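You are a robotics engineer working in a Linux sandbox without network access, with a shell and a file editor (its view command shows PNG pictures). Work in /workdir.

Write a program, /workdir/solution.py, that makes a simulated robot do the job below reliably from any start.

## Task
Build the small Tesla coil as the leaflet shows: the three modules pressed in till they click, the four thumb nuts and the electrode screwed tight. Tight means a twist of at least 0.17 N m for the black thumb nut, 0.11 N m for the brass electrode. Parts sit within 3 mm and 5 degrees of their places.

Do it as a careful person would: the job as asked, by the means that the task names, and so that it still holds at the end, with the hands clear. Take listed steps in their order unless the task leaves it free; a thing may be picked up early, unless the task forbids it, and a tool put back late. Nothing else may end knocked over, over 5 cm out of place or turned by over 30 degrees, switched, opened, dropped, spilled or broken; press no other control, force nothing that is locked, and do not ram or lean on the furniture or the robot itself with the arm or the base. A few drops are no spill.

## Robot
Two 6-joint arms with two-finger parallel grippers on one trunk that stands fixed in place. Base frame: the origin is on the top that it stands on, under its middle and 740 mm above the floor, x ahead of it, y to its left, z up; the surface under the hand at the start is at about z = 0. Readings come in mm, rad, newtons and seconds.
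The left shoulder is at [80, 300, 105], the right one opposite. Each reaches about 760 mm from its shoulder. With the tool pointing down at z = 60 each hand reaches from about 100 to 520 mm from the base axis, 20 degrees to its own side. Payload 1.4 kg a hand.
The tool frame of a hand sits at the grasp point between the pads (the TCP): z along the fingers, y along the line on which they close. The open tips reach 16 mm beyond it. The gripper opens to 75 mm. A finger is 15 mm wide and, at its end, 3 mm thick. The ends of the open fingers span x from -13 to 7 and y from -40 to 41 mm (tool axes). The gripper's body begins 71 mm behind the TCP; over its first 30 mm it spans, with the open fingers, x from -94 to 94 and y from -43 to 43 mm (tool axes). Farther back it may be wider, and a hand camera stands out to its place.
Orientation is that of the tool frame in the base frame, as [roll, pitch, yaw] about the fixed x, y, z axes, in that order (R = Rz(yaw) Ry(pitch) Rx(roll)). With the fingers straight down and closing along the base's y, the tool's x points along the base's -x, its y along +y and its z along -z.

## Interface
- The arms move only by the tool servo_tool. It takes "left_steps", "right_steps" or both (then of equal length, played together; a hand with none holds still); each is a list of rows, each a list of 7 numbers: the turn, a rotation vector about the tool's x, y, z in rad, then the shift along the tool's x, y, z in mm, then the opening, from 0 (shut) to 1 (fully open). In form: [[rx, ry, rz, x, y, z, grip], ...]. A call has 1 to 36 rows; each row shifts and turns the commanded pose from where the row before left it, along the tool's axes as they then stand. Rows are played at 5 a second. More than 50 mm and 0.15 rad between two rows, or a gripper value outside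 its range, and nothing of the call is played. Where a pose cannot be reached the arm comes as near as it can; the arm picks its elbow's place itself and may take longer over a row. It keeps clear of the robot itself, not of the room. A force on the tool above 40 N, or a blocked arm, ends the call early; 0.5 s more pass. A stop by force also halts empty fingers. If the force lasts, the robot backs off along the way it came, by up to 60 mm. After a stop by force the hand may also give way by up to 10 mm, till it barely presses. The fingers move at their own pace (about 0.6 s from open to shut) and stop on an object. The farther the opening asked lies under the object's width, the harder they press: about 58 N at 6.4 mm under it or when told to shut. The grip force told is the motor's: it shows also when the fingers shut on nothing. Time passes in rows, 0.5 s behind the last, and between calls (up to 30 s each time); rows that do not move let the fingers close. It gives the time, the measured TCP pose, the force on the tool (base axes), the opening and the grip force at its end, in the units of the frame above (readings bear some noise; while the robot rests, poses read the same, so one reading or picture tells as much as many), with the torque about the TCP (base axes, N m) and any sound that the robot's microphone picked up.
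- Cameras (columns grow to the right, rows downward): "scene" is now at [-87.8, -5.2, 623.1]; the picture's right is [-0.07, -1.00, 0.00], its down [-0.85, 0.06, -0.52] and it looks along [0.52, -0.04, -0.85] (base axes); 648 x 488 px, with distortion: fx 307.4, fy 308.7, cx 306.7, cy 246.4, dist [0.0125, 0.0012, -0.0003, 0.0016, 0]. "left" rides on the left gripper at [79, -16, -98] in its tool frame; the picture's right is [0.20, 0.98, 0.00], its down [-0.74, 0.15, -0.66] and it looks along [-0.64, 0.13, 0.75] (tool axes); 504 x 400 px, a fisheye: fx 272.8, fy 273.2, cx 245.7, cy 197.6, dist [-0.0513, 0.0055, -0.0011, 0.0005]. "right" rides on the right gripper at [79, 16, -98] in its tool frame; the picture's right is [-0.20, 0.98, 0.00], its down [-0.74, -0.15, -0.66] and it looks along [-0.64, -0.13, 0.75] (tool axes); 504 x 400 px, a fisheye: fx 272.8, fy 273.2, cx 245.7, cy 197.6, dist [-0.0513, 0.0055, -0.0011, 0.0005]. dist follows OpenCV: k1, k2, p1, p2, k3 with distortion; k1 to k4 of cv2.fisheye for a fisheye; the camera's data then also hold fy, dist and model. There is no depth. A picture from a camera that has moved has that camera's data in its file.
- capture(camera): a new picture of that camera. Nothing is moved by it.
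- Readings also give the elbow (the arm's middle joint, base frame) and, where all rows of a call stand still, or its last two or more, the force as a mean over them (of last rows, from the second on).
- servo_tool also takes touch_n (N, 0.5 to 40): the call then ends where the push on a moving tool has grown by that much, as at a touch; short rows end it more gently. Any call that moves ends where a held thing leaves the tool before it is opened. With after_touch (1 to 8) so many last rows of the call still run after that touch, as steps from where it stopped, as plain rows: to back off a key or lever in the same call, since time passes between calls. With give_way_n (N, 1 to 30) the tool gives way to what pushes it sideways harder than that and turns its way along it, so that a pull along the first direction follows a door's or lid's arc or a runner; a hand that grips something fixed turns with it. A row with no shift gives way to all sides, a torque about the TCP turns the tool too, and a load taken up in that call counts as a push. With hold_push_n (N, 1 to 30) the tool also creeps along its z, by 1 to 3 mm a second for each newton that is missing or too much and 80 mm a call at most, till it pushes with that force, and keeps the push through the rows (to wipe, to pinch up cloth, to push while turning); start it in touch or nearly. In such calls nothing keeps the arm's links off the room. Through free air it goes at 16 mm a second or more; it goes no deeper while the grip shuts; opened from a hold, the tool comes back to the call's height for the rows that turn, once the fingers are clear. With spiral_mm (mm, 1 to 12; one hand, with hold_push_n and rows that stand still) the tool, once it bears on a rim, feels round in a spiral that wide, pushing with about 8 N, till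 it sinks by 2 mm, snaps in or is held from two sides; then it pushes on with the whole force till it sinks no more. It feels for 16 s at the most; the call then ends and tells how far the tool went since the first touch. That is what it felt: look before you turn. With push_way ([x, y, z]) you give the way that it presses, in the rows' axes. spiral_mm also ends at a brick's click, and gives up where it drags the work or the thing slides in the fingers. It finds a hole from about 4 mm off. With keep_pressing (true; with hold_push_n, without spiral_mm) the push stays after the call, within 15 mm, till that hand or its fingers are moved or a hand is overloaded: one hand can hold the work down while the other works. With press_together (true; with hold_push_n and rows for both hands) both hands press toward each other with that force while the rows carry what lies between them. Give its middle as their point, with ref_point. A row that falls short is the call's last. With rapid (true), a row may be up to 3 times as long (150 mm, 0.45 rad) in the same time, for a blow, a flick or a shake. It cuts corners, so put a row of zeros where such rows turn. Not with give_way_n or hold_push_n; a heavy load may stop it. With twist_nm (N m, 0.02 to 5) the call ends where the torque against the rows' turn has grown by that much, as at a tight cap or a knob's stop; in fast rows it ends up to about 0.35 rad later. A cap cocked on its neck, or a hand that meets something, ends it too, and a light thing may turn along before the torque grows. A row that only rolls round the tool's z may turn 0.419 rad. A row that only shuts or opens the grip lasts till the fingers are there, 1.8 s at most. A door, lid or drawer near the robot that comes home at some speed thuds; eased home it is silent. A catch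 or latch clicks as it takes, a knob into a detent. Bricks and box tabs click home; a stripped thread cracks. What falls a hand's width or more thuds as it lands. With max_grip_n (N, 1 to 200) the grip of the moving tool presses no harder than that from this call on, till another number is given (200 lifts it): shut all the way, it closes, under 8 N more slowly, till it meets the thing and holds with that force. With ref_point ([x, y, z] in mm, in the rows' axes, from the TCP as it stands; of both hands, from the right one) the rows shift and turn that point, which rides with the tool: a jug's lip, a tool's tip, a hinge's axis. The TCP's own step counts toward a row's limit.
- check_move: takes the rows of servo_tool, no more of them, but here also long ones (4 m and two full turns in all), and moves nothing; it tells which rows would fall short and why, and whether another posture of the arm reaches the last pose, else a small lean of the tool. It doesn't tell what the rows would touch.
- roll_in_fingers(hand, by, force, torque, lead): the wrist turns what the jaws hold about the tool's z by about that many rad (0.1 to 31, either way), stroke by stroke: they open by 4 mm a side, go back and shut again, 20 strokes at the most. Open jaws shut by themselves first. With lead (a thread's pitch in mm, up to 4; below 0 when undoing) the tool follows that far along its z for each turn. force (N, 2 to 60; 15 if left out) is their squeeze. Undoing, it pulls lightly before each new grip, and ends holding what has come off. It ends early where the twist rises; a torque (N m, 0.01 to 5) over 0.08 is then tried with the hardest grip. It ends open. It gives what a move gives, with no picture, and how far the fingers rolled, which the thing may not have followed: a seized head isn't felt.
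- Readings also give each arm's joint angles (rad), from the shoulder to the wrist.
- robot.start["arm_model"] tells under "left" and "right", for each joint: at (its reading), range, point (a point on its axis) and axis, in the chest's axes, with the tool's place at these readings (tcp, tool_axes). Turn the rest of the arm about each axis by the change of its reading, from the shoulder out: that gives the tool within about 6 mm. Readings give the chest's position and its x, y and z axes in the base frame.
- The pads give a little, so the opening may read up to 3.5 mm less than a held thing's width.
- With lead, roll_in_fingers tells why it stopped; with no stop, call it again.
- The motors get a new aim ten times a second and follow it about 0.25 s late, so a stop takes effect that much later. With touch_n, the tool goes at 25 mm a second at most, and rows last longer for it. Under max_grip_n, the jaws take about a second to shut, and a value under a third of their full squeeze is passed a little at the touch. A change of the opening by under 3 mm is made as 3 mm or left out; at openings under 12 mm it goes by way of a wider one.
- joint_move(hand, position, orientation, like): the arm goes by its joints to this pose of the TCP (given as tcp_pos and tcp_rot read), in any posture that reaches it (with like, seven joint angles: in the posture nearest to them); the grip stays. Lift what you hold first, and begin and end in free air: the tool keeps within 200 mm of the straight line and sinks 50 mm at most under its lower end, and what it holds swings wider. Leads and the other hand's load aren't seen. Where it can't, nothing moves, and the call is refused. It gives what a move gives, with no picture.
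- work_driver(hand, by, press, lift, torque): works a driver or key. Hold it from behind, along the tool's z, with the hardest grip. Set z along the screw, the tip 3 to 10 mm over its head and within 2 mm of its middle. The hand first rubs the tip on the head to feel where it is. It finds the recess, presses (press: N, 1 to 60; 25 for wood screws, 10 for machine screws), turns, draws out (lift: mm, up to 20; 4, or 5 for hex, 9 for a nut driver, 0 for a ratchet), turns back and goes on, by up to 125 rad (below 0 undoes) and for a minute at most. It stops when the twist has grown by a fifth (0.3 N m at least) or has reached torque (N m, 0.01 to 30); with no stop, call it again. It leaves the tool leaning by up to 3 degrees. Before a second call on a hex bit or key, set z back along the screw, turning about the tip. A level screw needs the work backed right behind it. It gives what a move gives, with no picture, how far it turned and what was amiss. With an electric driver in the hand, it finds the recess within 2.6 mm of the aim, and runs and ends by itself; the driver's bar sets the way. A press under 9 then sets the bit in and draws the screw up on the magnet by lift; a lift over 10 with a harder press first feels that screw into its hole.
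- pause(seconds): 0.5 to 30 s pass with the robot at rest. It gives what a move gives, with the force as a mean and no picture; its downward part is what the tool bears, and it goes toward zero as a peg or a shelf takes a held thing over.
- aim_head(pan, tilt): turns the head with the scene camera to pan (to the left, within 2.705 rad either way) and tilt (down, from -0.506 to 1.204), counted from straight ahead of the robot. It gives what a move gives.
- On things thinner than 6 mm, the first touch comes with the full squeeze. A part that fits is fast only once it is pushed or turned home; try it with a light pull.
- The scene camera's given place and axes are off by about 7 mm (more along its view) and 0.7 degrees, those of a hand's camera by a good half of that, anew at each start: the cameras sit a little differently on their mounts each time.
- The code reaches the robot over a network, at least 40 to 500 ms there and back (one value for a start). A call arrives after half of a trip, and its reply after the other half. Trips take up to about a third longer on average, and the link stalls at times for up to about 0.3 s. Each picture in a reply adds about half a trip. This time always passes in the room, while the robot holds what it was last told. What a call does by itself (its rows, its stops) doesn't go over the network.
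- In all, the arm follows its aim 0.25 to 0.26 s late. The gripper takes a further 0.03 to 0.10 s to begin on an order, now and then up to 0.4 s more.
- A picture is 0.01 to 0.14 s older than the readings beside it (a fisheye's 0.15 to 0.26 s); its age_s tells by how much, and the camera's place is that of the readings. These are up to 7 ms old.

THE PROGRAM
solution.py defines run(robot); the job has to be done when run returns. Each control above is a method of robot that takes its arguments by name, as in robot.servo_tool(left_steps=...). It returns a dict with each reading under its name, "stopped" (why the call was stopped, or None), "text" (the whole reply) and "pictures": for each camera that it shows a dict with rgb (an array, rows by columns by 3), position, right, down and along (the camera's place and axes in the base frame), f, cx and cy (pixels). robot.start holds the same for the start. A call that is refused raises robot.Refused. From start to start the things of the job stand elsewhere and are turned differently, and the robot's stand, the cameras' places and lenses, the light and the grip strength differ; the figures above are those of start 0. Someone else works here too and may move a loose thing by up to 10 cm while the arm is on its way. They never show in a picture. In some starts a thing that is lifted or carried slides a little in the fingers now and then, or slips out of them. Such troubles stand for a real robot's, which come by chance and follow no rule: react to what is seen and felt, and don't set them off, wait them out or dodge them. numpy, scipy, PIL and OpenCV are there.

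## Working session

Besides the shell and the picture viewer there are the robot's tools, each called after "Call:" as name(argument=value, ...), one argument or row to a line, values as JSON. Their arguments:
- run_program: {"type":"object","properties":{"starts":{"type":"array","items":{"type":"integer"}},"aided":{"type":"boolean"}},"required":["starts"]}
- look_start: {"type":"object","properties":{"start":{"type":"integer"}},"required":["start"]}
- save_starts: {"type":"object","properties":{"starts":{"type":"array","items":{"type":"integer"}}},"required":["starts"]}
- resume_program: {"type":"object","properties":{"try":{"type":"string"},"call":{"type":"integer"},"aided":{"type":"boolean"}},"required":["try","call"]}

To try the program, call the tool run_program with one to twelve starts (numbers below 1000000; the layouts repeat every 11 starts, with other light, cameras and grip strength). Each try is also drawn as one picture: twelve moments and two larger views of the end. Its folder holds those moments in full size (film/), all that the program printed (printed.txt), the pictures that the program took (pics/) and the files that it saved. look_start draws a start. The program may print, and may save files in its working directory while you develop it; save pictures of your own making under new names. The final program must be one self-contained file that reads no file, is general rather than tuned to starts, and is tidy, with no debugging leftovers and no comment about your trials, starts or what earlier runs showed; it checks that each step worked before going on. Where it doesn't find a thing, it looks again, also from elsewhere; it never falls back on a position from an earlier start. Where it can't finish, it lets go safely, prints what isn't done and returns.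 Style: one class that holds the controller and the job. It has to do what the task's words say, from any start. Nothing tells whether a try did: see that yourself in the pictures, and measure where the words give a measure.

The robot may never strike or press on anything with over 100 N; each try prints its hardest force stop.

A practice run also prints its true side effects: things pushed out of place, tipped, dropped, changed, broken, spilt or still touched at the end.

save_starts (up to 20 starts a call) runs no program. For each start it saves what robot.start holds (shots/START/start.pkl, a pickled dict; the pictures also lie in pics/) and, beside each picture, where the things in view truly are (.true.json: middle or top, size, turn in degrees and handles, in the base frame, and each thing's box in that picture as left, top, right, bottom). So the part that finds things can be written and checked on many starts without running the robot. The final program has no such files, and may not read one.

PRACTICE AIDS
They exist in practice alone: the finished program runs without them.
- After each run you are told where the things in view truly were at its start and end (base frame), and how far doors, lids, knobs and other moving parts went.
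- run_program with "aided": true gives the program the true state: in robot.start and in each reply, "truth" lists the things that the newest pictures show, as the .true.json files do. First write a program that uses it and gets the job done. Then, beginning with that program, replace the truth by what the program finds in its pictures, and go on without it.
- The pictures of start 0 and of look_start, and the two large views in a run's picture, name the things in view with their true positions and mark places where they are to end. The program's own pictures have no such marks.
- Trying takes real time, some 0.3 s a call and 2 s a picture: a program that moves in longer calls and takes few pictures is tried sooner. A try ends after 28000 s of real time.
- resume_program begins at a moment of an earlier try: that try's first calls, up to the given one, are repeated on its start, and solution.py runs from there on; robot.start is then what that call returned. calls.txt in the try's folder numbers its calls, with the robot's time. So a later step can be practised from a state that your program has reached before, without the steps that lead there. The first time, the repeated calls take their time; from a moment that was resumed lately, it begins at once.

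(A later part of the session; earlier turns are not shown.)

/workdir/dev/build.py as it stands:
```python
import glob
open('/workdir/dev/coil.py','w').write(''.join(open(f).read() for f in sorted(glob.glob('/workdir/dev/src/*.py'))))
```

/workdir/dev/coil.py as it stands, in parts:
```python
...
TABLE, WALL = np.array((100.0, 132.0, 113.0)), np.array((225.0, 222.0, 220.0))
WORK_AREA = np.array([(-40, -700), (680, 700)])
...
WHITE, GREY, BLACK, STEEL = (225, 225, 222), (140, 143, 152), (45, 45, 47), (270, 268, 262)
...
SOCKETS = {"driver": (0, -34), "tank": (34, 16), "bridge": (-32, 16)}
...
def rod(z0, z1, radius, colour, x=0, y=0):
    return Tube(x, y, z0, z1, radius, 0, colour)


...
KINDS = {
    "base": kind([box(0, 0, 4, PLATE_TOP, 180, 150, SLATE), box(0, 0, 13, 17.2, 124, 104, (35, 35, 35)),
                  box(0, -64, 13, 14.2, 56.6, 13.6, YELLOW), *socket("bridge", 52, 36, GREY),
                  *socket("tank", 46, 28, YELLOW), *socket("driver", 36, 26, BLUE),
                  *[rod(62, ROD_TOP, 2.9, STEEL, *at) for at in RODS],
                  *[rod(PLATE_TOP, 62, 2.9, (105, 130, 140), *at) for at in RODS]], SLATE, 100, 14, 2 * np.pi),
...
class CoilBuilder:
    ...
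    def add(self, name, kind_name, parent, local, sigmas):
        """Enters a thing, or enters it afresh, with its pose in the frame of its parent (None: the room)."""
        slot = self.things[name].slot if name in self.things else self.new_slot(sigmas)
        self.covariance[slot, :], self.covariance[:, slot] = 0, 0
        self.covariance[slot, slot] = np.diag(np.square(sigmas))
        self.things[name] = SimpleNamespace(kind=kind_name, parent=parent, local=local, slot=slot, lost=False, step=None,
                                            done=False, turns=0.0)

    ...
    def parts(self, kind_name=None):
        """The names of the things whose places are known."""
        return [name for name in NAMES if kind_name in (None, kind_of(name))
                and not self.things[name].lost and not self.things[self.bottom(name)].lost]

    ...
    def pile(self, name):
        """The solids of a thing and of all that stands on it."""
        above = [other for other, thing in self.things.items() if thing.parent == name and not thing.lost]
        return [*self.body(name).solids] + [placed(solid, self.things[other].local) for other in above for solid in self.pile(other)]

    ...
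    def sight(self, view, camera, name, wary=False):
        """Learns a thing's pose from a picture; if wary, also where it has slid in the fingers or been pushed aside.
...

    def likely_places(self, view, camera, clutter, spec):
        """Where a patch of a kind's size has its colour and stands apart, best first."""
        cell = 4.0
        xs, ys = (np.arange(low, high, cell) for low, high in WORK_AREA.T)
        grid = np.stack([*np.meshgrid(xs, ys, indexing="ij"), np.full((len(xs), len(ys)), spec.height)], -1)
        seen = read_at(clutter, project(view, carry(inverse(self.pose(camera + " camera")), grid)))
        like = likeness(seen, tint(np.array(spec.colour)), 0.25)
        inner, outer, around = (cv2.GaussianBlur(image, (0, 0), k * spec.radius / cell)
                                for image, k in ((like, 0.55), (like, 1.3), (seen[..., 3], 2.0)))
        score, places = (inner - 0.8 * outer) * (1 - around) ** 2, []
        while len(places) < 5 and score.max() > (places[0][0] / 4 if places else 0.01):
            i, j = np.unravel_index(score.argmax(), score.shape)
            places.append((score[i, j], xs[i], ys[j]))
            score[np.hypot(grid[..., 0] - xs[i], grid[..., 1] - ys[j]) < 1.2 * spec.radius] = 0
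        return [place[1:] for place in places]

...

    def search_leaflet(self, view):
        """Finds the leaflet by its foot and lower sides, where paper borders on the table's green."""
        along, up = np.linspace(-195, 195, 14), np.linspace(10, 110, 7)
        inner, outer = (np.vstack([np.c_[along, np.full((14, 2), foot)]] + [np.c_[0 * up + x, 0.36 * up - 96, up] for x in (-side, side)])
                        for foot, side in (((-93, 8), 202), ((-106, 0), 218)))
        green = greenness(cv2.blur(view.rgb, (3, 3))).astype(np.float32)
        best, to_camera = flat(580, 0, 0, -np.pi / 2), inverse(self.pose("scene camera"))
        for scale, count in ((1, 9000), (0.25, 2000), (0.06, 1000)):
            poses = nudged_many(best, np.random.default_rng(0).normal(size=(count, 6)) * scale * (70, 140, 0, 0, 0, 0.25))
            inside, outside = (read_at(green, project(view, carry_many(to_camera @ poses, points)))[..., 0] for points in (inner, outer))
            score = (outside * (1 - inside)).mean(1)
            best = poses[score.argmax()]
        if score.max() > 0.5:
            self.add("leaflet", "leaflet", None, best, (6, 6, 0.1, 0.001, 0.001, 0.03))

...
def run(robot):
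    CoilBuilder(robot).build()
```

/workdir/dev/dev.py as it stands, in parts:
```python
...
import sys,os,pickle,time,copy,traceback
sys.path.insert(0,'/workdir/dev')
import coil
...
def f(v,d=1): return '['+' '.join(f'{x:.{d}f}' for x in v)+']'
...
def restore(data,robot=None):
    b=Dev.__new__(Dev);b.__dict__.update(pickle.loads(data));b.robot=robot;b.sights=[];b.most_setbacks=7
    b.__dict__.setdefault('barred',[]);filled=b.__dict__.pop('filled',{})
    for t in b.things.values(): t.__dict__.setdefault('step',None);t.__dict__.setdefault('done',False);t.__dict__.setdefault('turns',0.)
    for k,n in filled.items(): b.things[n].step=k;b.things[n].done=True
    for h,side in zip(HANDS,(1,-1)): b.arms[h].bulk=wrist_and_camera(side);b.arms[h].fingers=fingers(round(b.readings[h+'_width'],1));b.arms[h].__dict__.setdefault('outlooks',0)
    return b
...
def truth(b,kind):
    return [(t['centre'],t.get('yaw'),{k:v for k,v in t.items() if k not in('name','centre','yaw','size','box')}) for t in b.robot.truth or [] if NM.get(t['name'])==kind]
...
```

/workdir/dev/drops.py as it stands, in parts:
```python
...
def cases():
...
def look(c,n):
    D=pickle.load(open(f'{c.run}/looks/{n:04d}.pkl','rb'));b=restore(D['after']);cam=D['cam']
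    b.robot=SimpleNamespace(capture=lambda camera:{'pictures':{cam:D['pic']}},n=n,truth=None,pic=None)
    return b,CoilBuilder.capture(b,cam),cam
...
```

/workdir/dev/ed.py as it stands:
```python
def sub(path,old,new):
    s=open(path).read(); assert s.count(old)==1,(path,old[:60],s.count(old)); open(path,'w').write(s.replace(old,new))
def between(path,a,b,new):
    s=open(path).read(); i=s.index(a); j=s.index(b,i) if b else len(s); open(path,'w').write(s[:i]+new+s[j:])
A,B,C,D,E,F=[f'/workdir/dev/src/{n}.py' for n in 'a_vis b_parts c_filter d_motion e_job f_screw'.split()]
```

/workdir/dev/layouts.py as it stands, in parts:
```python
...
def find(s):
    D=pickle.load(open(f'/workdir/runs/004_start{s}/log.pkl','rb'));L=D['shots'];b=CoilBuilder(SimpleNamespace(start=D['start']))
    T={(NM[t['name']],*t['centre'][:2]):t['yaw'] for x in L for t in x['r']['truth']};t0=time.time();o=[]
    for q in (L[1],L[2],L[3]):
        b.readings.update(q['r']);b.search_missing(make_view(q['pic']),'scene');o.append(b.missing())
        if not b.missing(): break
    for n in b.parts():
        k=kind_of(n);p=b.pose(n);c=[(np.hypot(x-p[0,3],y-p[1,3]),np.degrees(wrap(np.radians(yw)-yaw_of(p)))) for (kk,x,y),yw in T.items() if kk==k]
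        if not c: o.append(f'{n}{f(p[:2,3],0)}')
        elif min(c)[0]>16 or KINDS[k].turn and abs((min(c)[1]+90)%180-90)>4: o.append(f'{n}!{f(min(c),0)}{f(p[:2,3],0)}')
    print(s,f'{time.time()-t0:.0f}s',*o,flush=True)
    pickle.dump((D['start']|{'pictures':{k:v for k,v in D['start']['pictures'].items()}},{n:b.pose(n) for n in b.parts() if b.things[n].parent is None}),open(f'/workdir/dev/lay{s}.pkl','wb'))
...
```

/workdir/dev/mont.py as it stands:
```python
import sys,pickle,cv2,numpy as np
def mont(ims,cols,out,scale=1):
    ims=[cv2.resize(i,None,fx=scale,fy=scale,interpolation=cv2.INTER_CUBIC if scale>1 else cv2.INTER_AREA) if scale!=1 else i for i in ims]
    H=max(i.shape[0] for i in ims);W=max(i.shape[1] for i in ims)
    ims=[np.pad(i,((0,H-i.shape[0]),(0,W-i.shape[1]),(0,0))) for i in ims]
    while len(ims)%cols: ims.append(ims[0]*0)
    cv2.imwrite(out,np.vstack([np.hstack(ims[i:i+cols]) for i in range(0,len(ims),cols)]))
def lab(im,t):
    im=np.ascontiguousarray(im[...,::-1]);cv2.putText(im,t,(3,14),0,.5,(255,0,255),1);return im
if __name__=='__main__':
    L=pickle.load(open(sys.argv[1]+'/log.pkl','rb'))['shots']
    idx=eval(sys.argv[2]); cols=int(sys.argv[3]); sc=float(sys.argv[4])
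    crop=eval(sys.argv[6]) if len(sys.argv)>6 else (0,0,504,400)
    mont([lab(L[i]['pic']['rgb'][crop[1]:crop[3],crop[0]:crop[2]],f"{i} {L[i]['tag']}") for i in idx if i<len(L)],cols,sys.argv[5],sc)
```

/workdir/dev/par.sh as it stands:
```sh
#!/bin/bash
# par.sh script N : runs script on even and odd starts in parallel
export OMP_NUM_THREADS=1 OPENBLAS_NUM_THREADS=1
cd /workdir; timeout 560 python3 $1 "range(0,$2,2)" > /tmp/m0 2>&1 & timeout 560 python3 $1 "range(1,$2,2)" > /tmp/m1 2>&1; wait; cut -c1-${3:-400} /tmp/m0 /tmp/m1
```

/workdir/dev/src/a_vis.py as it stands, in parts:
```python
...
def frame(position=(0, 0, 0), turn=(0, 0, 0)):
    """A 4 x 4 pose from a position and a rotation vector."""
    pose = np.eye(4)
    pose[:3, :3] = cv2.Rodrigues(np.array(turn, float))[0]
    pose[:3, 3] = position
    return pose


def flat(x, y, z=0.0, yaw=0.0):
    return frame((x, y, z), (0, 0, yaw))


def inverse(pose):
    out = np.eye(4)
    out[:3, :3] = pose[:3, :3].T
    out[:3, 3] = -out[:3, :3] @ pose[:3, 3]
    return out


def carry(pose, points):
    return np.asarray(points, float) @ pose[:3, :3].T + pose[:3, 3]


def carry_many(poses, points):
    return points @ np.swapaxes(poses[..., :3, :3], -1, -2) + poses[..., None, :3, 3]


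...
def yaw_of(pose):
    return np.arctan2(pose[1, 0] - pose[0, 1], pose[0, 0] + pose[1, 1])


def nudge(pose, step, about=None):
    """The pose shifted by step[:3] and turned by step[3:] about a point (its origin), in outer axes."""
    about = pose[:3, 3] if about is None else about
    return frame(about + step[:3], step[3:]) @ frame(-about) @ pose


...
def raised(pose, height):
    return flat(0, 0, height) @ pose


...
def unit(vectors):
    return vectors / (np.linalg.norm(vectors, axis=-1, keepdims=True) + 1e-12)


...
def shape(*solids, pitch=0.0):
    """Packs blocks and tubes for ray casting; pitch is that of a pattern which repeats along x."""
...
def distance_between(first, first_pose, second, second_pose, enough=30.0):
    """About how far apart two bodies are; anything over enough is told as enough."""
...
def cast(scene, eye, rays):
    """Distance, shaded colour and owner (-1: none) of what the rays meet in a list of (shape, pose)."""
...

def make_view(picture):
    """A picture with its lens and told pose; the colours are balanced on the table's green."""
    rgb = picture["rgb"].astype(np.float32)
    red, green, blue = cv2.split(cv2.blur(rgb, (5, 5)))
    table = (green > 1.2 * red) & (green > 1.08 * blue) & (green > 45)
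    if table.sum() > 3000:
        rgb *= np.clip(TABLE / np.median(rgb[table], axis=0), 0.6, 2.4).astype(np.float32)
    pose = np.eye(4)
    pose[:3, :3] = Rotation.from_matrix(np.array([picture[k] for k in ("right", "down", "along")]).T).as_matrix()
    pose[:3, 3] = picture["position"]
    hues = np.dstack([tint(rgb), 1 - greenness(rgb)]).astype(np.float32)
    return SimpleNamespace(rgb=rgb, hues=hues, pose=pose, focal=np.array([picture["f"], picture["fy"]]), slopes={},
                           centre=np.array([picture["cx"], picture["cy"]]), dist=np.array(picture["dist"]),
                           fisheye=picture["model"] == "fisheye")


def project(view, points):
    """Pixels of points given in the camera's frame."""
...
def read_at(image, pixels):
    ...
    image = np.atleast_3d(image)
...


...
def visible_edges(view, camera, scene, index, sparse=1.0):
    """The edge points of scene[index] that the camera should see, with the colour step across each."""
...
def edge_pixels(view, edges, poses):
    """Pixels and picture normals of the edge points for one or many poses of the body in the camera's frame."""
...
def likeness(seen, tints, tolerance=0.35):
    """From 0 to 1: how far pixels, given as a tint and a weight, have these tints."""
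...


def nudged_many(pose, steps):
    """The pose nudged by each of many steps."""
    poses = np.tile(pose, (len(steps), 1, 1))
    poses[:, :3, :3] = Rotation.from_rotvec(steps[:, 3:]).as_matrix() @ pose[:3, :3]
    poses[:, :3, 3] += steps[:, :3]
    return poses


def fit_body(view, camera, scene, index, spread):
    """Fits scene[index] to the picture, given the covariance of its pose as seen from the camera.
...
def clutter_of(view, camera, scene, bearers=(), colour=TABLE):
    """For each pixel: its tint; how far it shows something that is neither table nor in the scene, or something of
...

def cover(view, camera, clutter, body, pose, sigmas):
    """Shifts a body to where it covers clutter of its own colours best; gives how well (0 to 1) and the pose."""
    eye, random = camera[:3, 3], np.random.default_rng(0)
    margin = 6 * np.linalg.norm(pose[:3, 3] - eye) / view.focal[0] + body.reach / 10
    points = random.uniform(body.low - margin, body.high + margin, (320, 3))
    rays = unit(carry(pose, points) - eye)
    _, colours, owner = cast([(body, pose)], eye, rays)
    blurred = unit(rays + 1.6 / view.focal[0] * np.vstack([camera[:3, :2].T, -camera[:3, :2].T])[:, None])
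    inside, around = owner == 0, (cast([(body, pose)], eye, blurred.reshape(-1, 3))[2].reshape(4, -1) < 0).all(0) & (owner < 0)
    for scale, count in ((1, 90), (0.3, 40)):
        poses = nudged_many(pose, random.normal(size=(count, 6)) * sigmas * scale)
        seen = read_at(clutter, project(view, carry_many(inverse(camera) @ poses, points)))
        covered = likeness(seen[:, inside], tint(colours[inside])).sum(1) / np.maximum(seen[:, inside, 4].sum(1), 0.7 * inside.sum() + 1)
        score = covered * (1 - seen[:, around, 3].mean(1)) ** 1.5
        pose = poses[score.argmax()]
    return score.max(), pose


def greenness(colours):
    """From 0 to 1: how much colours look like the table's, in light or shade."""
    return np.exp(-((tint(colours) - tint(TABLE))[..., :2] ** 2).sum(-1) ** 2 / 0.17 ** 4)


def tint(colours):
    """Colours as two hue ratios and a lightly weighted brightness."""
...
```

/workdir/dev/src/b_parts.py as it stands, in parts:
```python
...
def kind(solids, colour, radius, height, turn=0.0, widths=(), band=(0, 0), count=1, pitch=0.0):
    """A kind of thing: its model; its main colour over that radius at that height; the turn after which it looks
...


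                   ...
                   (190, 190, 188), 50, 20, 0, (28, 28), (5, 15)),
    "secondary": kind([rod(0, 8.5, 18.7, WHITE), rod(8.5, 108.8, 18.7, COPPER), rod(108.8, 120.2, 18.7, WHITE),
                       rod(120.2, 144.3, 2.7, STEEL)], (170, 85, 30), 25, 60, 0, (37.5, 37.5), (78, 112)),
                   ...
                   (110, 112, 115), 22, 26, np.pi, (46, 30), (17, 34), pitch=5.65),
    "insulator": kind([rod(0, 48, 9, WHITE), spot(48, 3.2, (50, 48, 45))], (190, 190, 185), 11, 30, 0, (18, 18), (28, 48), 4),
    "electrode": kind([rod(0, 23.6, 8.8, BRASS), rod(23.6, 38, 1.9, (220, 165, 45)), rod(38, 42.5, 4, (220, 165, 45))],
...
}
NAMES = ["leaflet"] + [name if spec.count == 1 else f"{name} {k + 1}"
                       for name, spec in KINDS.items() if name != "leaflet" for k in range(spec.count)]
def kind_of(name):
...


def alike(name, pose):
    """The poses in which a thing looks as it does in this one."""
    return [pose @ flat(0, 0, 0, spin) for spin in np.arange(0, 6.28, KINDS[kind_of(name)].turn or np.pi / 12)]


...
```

View /workdir/v/a.png

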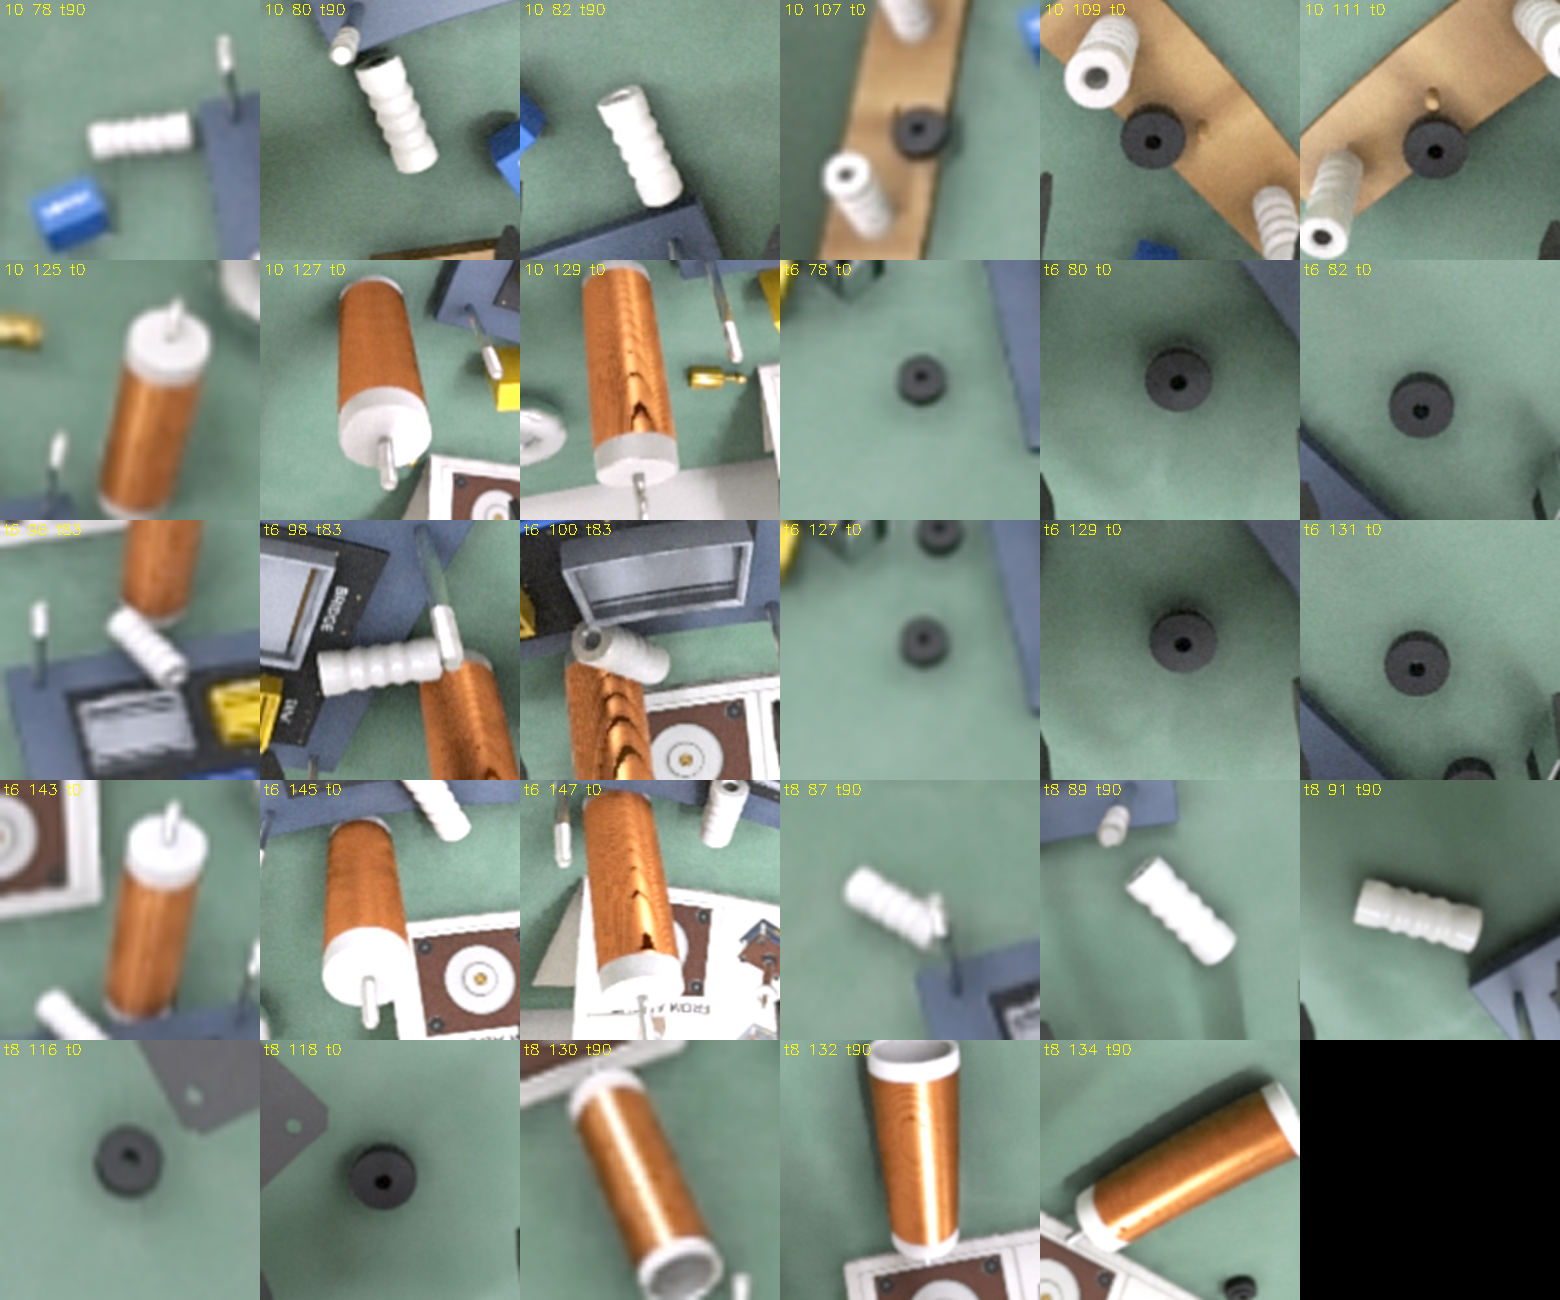

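```bash
cd /workdir; cat > /tmp/e2.py <<'EOF'
import sys; sys.path.insert(0,'/workdir/dev')
from ed import *
between(A,'def cover(','def greenness','''def cover(shots, body, pose, sigmas):
    """Shifts a body to where it covers clutter of its own colours best; gives how well (0 to 1) and the pose."""
    random, probes = np.random.default_rng(0), []
    for view, camera, _, _ in shots:
        eye = camera[:3, 3]
        margin = 6 * np.linalg.norm(pose[:3, 3] - eye) / view.focal[0] + body.reach / 10
        points = random.uniform(body.low - margin, body.high + margin, (320, 3))
        rays = unit(carry(pose, points) - eye)
        _, colours, owner = cast([(body, pose)], eye, rays)
        blurred = unit(rays + 1.6 / view.focal[0] * np.vstack([camera[:3, :2].T, -camera[:3, :2].T])[:, None])
        around = (cast([(body, pose)], eye, blurred.reshape(-1, 3))[2].reshape(4, -1) < 0).all(0) & (owner < 0)
        inside = (owner == 0) & (greenness(colours) < 0.5)
        probes.append((points, inside, around, tint(colours[inside])))
    for scale, count in ((1, 90), (0.3, 40)):
        poses, score = nudged_many(pose, random.normal(size=(count, 6)) * sigmas * scale, carry(pose, body.middle)), 0
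        for (view, camera, _, clutter), (points, inside, around, tints) in zip(shots, probes):
            seen = read_at(clutter, project(view, carry_many(inverse(camera) @ poses, points)))
            covered = likeness(seen[:, inside], tints).sum(1) / np.maximum(seen[:, inside, 4].sum(1), 0.7 * inside.sum() + 1)
            score += covered * (1 - seen[:, around, 3].mean(1)) ** 1.5 / len(shots)
        pose = poses[score.argmax()]
    return score.max(), pose


def fit_to_all(shots, body, pose, sigmas):
    """Fits a body to several pictures; gives the mean of how well they show it, the weight of that and the pose."""
    spread, fits = np.diag(np.square(sigmas)), []
    for view, camera, scene, _ in shots * 2:
        fit = fit_body(view, camera, scene + [(body, pose)], len(scene), spread)
        fits.append((fit.match, fit.count) if fit else (0, 0))
        if fit:
            pose = nudge(pose, fit.step)
            spread = np.linalg.inv(np.linalg.inv(spread) + fit.matrix) + np.diag(np.square((1, 1, 1, 0.02, 0.02, 0.02)))
    match, count = np.array(fits[len(shots):]).T
    return match.mean(), (match - 0.15) @ count, pose


''')
sub(A,'''def nudged_many(pose, steps):
    """The pose nudged by each of many steps."""
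    poses = np.tile(pose, (len(steps), 1, 1))
    poses[:, :3, :3] = Rotation.from_rotvec(steps[:, 3:]).as_matrix() @ pose[:3, :3]
    poses[:, :3, 3] += steps[:, :3]
    return poses
''','''def nudged_many(pose, steps, about=None):
    """The pose nudged by each of many steps."""
    about = pose[:3, 3] if about is None else about
    poses, turns = np.tile(pose, (len(steps), 1, 1)), Rotation.from_rotvec(steps[:, 3:]).as_matrix()
    poses[:, :3, :3], poses[:, :3, 3] = turns @ pose[:3, :3], about + steps[:, :3] + turns @ (pose[:3, 3] - about)
    return poses
''')
sub(A,'''def make_view(picture):''','''Shot = namedtuple("Shot", "view camera scene clutter")  # a picture, the camera's pose, what is known in it and what is not


def make_view(picture):''')
sub(B,'''def alike(name, pose):''','''@cache
def rests(kind_name):
    """The poses in which a kind of thing can rest on a level top with its middle over the origin, upright first."""
    body, poses = KINDS[kind_name].body, []
    for quarters in ((0, 0, 0), *TOPPLES.get(kind_name, ())):
        pose = frame(turn=np.pi / 2 * np.array(quarters))
        poses.append(raised(pose, abs(pose[2, :3]) @ (body.high - body.middle)) @ frame(-body.middle))
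    return poses


def headings(kind_name, rest, stride):
    """The turns about the vertical, a stride apart, in which a thing that rests so looks different."""
    return np.arange(0, 6.28 if abs(rest[2, 2]) < 0.5 else KINDS[kind_name].turn or stride, stride)


def upright(pose):
    return pose[2, 2] > 0.85


def alike(name, pose):''')
sub(B,'''NAMES = ["leaflet"]''','''ON_SIDE, ON_END, ON_HEAD = (1, 0, 0), (0, 1, 0), (2, 0, 0)  # in quarter turns about x, y and z
TOPPLES = {**dict.fromkeys(SOCKETS, (ON_SIDE, ON_END, ON_HEAD)), "nut": (ON_SIDE, ON_HEAD),
           **dict.fromkeys(("insulator", "primary", "secondary", "collar", "electrode"), (ON_SIDE,))}
NAMES = ["leaflet"]''')
sub(B,'''kind([rod(0, 48, 9, WHITE), spot(48, 3.2, (50, 48, 45))], (190, 190, 185), 11, 30, 0, (18, 18), (28, 48), 4),''',
'''kind([rod(0, 48, 9, WHITE), *[spot(z, 3.2, (50, 48, 45)) for z in (0.05, 48)]],
                      (190, 190, 185), 11, 30, 0, (18, 18), (28, 48), 4),''')
between(C,'    def likely_places','    def search_leaflet','''    def shot(self, view, camera, colour=None):
        """A picture with its clutter; given a colour, that includes what has it and lies on the kit's large parts."""
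        eye, (scene, names) = self.pose(camera + " camera"), self.scene(camera)
        bearers = [names.index(name) for name in BEARERS if colour and name in names]
        return Shot(view, eye, scene, clutter_of(view, eye, scene, bearers, colour or TABLE))

    def likely_places(self, shot, spec):
        """Where a patch of a kind's size has its colour and stands apart, as (score, x, y), best first."""
        cell = 4.0
        xs, ys = (np.arange(low, high, cell) for low, high in WORK_AREA.T)
        grid = np.stack([*np.meshgrid(xs, ys, indexing="ij"), np.full((len(xs), len(ys)), spec.height)], -1)
        seen = read_at(shot.clutter, project(shot.view, carry(inverse(shot.camera), grid)))
        like = likeness(seen, tint(np.array(spec.colour)), 0.25)
        inner, outer, around = (cv2.GaussianBlur(image, (0, 0), k * spec.radius / cell)
                                for image, k in ((like, 0.55), (like, 1.3), (seen[..., 3], 2.0)))
        score, places = (inner - 0.8 * outer) * (1 - around) ** 2, []
        while len(places) < 5 and score.max() > (places[0][0] / 4 if places else 0.01):
            i, j = np.unravel_index(score.argmax(), score.shape)
            places.append((score[i, j], xs[i], ys[j]))
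            score[np.hypot(grid[..., 0] - xs[i], grid[..., 1] - ys[j]) < 1.2 * spec.radius] = 0
        return places

    def candidates(self, shot, kind_name):
        """Poses in which a picture may show a kind of thing standing on the table, as (score, kind, pose)."""
        spec = KINDS[kind_name]
        body = shape(*self.pile(kind_name)) if kind_name in ("rack", "base") else spec.body
        sigmas = np.array([2 + spec.radius / 4, 2 + spec.radius / 4, 0, 0, 0, 0.13 if spec.turn else 0])
        facing = yaw_of(self.pose("base")) if "base" in self.parts() else -np.pi / 2
        yaws = facing + (np.arange(-spec.turn / 2 + 0.17, spec.turn / 2, 0.35) if spec.turn else np.zeros(1))
        found = []
        for _, x, y in self.likely_places(shot, spec):
            rough = sorted((cover([shot], body, flat(x, y, 0, yaw), sigmas) for yaw in yaws), key=lambda hit: -hit[0])
            for score, pose in rough[:4]:
                if score > 0.2:
                    score, pose = cover([shot], body, pose, sigmas / 2)
                    spread = np.diag(np.minimum(sigmas, 8) ** 2 / 4)
                    fit = fit_body(shot.view, shot.camera, shot.scene + [(body, pose)], len(shot.scene), spread)
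                    if fit and fit.count > 8:
                        found.append((score * (0.3 + fit.match), kind_name, nudge(pose, fit.step)))
        return found

    def search(self, view, camera, names):
        """Looks all over a picture for things that stand on the table and enters those that it finds."""
        shot = self.shot(view, camera)
        found = [hit for kind_name in dict.fromkeys(map(kind_of, names)) for hit in self.candidates(shot, kind_name)]
        for score, kind_name, pose in sorted(found, key=lambda hit: -hit[0]):
            spec, (scene, known) = KINDS[kind_name], self.scene(camera)
            name = next((name for name in names if kind_of(name) == kind_name and name not in known), None)
            if name and score > 0.22 and all(distance_between(spec.body, pose, *other) > (-3 if k < len(known) else 8)
                                             for k, other in enumerate(scene)):
                self.add(name, kind_name, None, pose, (10, 10, 0.1, 0.001, 0.001, 0.1 if spec.turn else 0))
                self.sight(view, camera, name)

    def traces(self, view, camera, name):
        """Spots at which a picture shows something that may be a fallen thing, likeliest first."""
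        spec, found = KINDS[kind_of(name)], []
        shot = self.shot(view, camera, spec.colour)
        eye, bearers = shot.camera[:3, 3], [(self.body(other), self.pose(other)) for other in BEARERS if other in self.parts()]
        for score, x, y in self.likely_places(shot, spec):
            ray = unit(np.array((x, y, spec.height)) - eye)
            floor = max(eye[2] + cast(bearers, eye, ray[None])[0][0] * ray[2], 0)
            spot = eye + ray * (floor + (spec.body.high - spec.body.middle).min() - eye[2]) / ray[2]
            if all(np.linalg.norm((spot - other)[:2]) > 15 for other in self.things[name].misses):
                found.append((score / (1 + (np.linalg.norm((spot - self.pose(name)[:3, 3])[:2]) / 250) ** 2), spot))
        return [spot for score, spot in sorted(found, key=lambda trace: -trace[0])]

    def recognise(self, name, shots, spot):
        """Enters a thing if close pictures show it at a spot, whichever way up."""
        kind_name, body, hits = kind_of(name), self.body(name), []
        half = (body.high - body.middle).min()
        for k, rest in enumerate(rests(kind_name)):
            places = [flat(*spot[:2], max(spot[2] - half, 0), yaw) @ rest for yaw in headings(kind_name, rest, np.pi / 9)]
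            rough = sorted((cover(shots, body, pose, np.array((8, 8, 2, 0, 0, 0.13))) for pose in places), key=lambda hit: -hit[0])
            for _, pose in rough[:4]:
                score, pose = cover(shots, body, pose, np.array((3, 3, 3, 0.08, 0.08, 0.08)))
                hits.append((*fit_to_all(shots, body, pose, (3, 3, 3, 0.08, 0.08, 0.08)), score, k))
        self.hits = hits

''')
sub(C,'''done=False, turns=0.0)''','''done=False, turns=0.0, misses=[])''')
sub(B,'''ON_SIDE, ON_END''','''BEARERS = ("base", "deck", "rack")
ON_SIDE, ON_END''')
EOF
python3 /tmp/e2.py; python3 dev/build.py
sed -i "s/t.__dict__.setdefault('turns',0.)/t.__dict__.setdefault('turns',0.);t.__dict__.setdefault('misses',[])/" dev/dev.py
cat > dev/trec.py <<'EOF'
from drops import *
ims=[]
for i,c in enumerate(cases()):
    if i not in eval(sys.argv[1]): continue
    b,v,cam=look(c,c.n);t0=time.time();T=np.array(c.truth[0][0]) if c.truth else None
    S=b.traces(v,cam,c.name);d=[np.linalg.norm((s-T)[:2]) for s in S] if c.truth else []
    print(i,c.run[-2:],c.n,c.name,T,c.truth and c.truth[0][2]['tilt'],'traces',[f(s,0) for s in S],'best',d and (int(np.argmin(d)),round(min(d))))
    if not c.close or min(d)>30: continue
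    shots=[]
    for n in c.close:
        b,v,cam=look(c,n);shots.append(b.shot(v,cam,KINDS[kind_of(c.name)].colour))
    b.recognise(c.name,shots,S[int(np.argmin(d))]);H=sorted(b.hits,key=lambda h:-h[1])
    print('   ',f'{time.time()-t0:.0f}s',' | '.join(f'r{k} m{m:.2f} w{w:.0f} c{s:.2f} t{np.degrees(np.arccos(p[2,2])):.0f} h{np.degrees(np.arctan2(p[1,2],p[0,2])):.0f}' for m,w,p,s,k in H[:6]),'mid',f(carry(H[0][2],b.body(c.name).middle)-T),flush=True)
    for sh in shots:
        p=project(sh.view,carry(inverse(sh.camera),T));sc=sh.scene+[(b.body(c.name),H[0][2])];e=visible_edges(sh.view,sh.camera,sc,len(sc)-1)
        Z=130 if c.name!='secondary' else 260;k=260/Z
        im=cv2.resize(cv2.getRectSubPix((255*np.clip(sh.view.rgb/255,0,1)**.7).astype(np.uint8),(Z,Z),tuple(map(float,p))),(260,260),interpolation=cv2.INTER_CUBIC)[...,::-1].copy()
        for q in edge_pixels(sh.view,e,inverse(sh.camera)@H[0][2])[0]: cv2.circle(im,tuple(np.int32(((q-p)*k+129.5)*16)),10,(255,0,255),-1,cv2.LINE_AA,4)
        cv2.putText(im,str(i),(3,14),0,.5,(0,255,255),1);cv2.imwrite(f'/tmp/rec_{i:02d}_{len(ims):02d}.png',im);ims.append(im)
EOF
rm -f /tmp/rec_*; bash dev/par.sh dev/trec.py 30 330; cd dev; python3 -c "
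from mont import mont
import cv2,glob
mont([cv2.imread(f) for f in sorted(glob.glob('/tmp/rec_*'))],6,'/workdir/v/a.png')"
```

```text
Traceback (most recent call last):
  File "/workdir/dev/trec.py", line 6, in <module>
    S=b.traces(v,cam,c.name);d=[np.linalg.norm((s-T)[:2]) for s in S] if c.truth else []
  File "/workdir/dev/coil.py", line 1107, in traces
    shot = self.shot(view, camera, spec.colour)
  File "/workdir/dev/coil.py", line 1054, in shot
    bearers = [names.index(name) for name in BEARERS if colour and name in names]
                                             ^^^^^^^
NameError: name 'BEARERS' is not defined
Traceback (most recent call last):
  File "/workdir/dev/trec.py", line 6, in <module>
    S=b.traces(v,cam,c.name);d=[np.linalg.norm((s-T)[:2]) for s in S] if c.truth else []
  File "/workdir/dev/coil.py", line 1107, in traces
    shot = self.shot(view, camera, spec.colour)
  File "/workdir/dev/coil.py", line 1054, in shot
    bearers = [names.index(name) for name in BEARERS if colour and name in names]
                                             ^^^^^^^
NameError: name 'BEARERS' is not definedTraceback (most recent call last):
  File "/tmp/e2.py", line 164, in <module>
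    sub(B,'''ON_SIDE, ON_END''','''BEARERS = ("base", "deck", "rack")
    ~~~^^^^^^^^^^^^^^^^^^^^^^^^^^^^^^^^^^^^^^^^^^^^^^^^^^^^^^^^^^^^^^
    ON_SIDE, ON_END''')
    ^^^^^^^^^^^^^^^^^^^
  File "/workdir/dev/ed.py", line 2, in sub
    s=open(path).read(); assert s.count(old)==1,(path,old[:60],s.count(old)); open(path,'w').write(s.replace(old,new))
                                ^^^^^^^^^^^^^^^
AssertionError: ('/workdir/dev/src/b_parts.py', 'ON_SIDE, ON_END', 2)
Traceback (most recent call last):
  File "<string>", line 4, in <module>
    mont([cv2.imread(f) for f in sorted(glob.glob('/tmp/rec_*'))],6,'/workdir/v/a.png')
    ~~~~^^^^^^^^^^^^^^^^^^^^^^^^^^^^^^^^^^^^^^^^^^^^^^^^^^^^^^^^^^^^^^^^^^^^^^^^^^^^^^^
  File "/workdir/dev/mont.py", line 4, in mont
    H=max(i.shape[0] for i in ims);W=max(i.shape[1] for i in ims)
ValueError: max() iterable argument is empty
```

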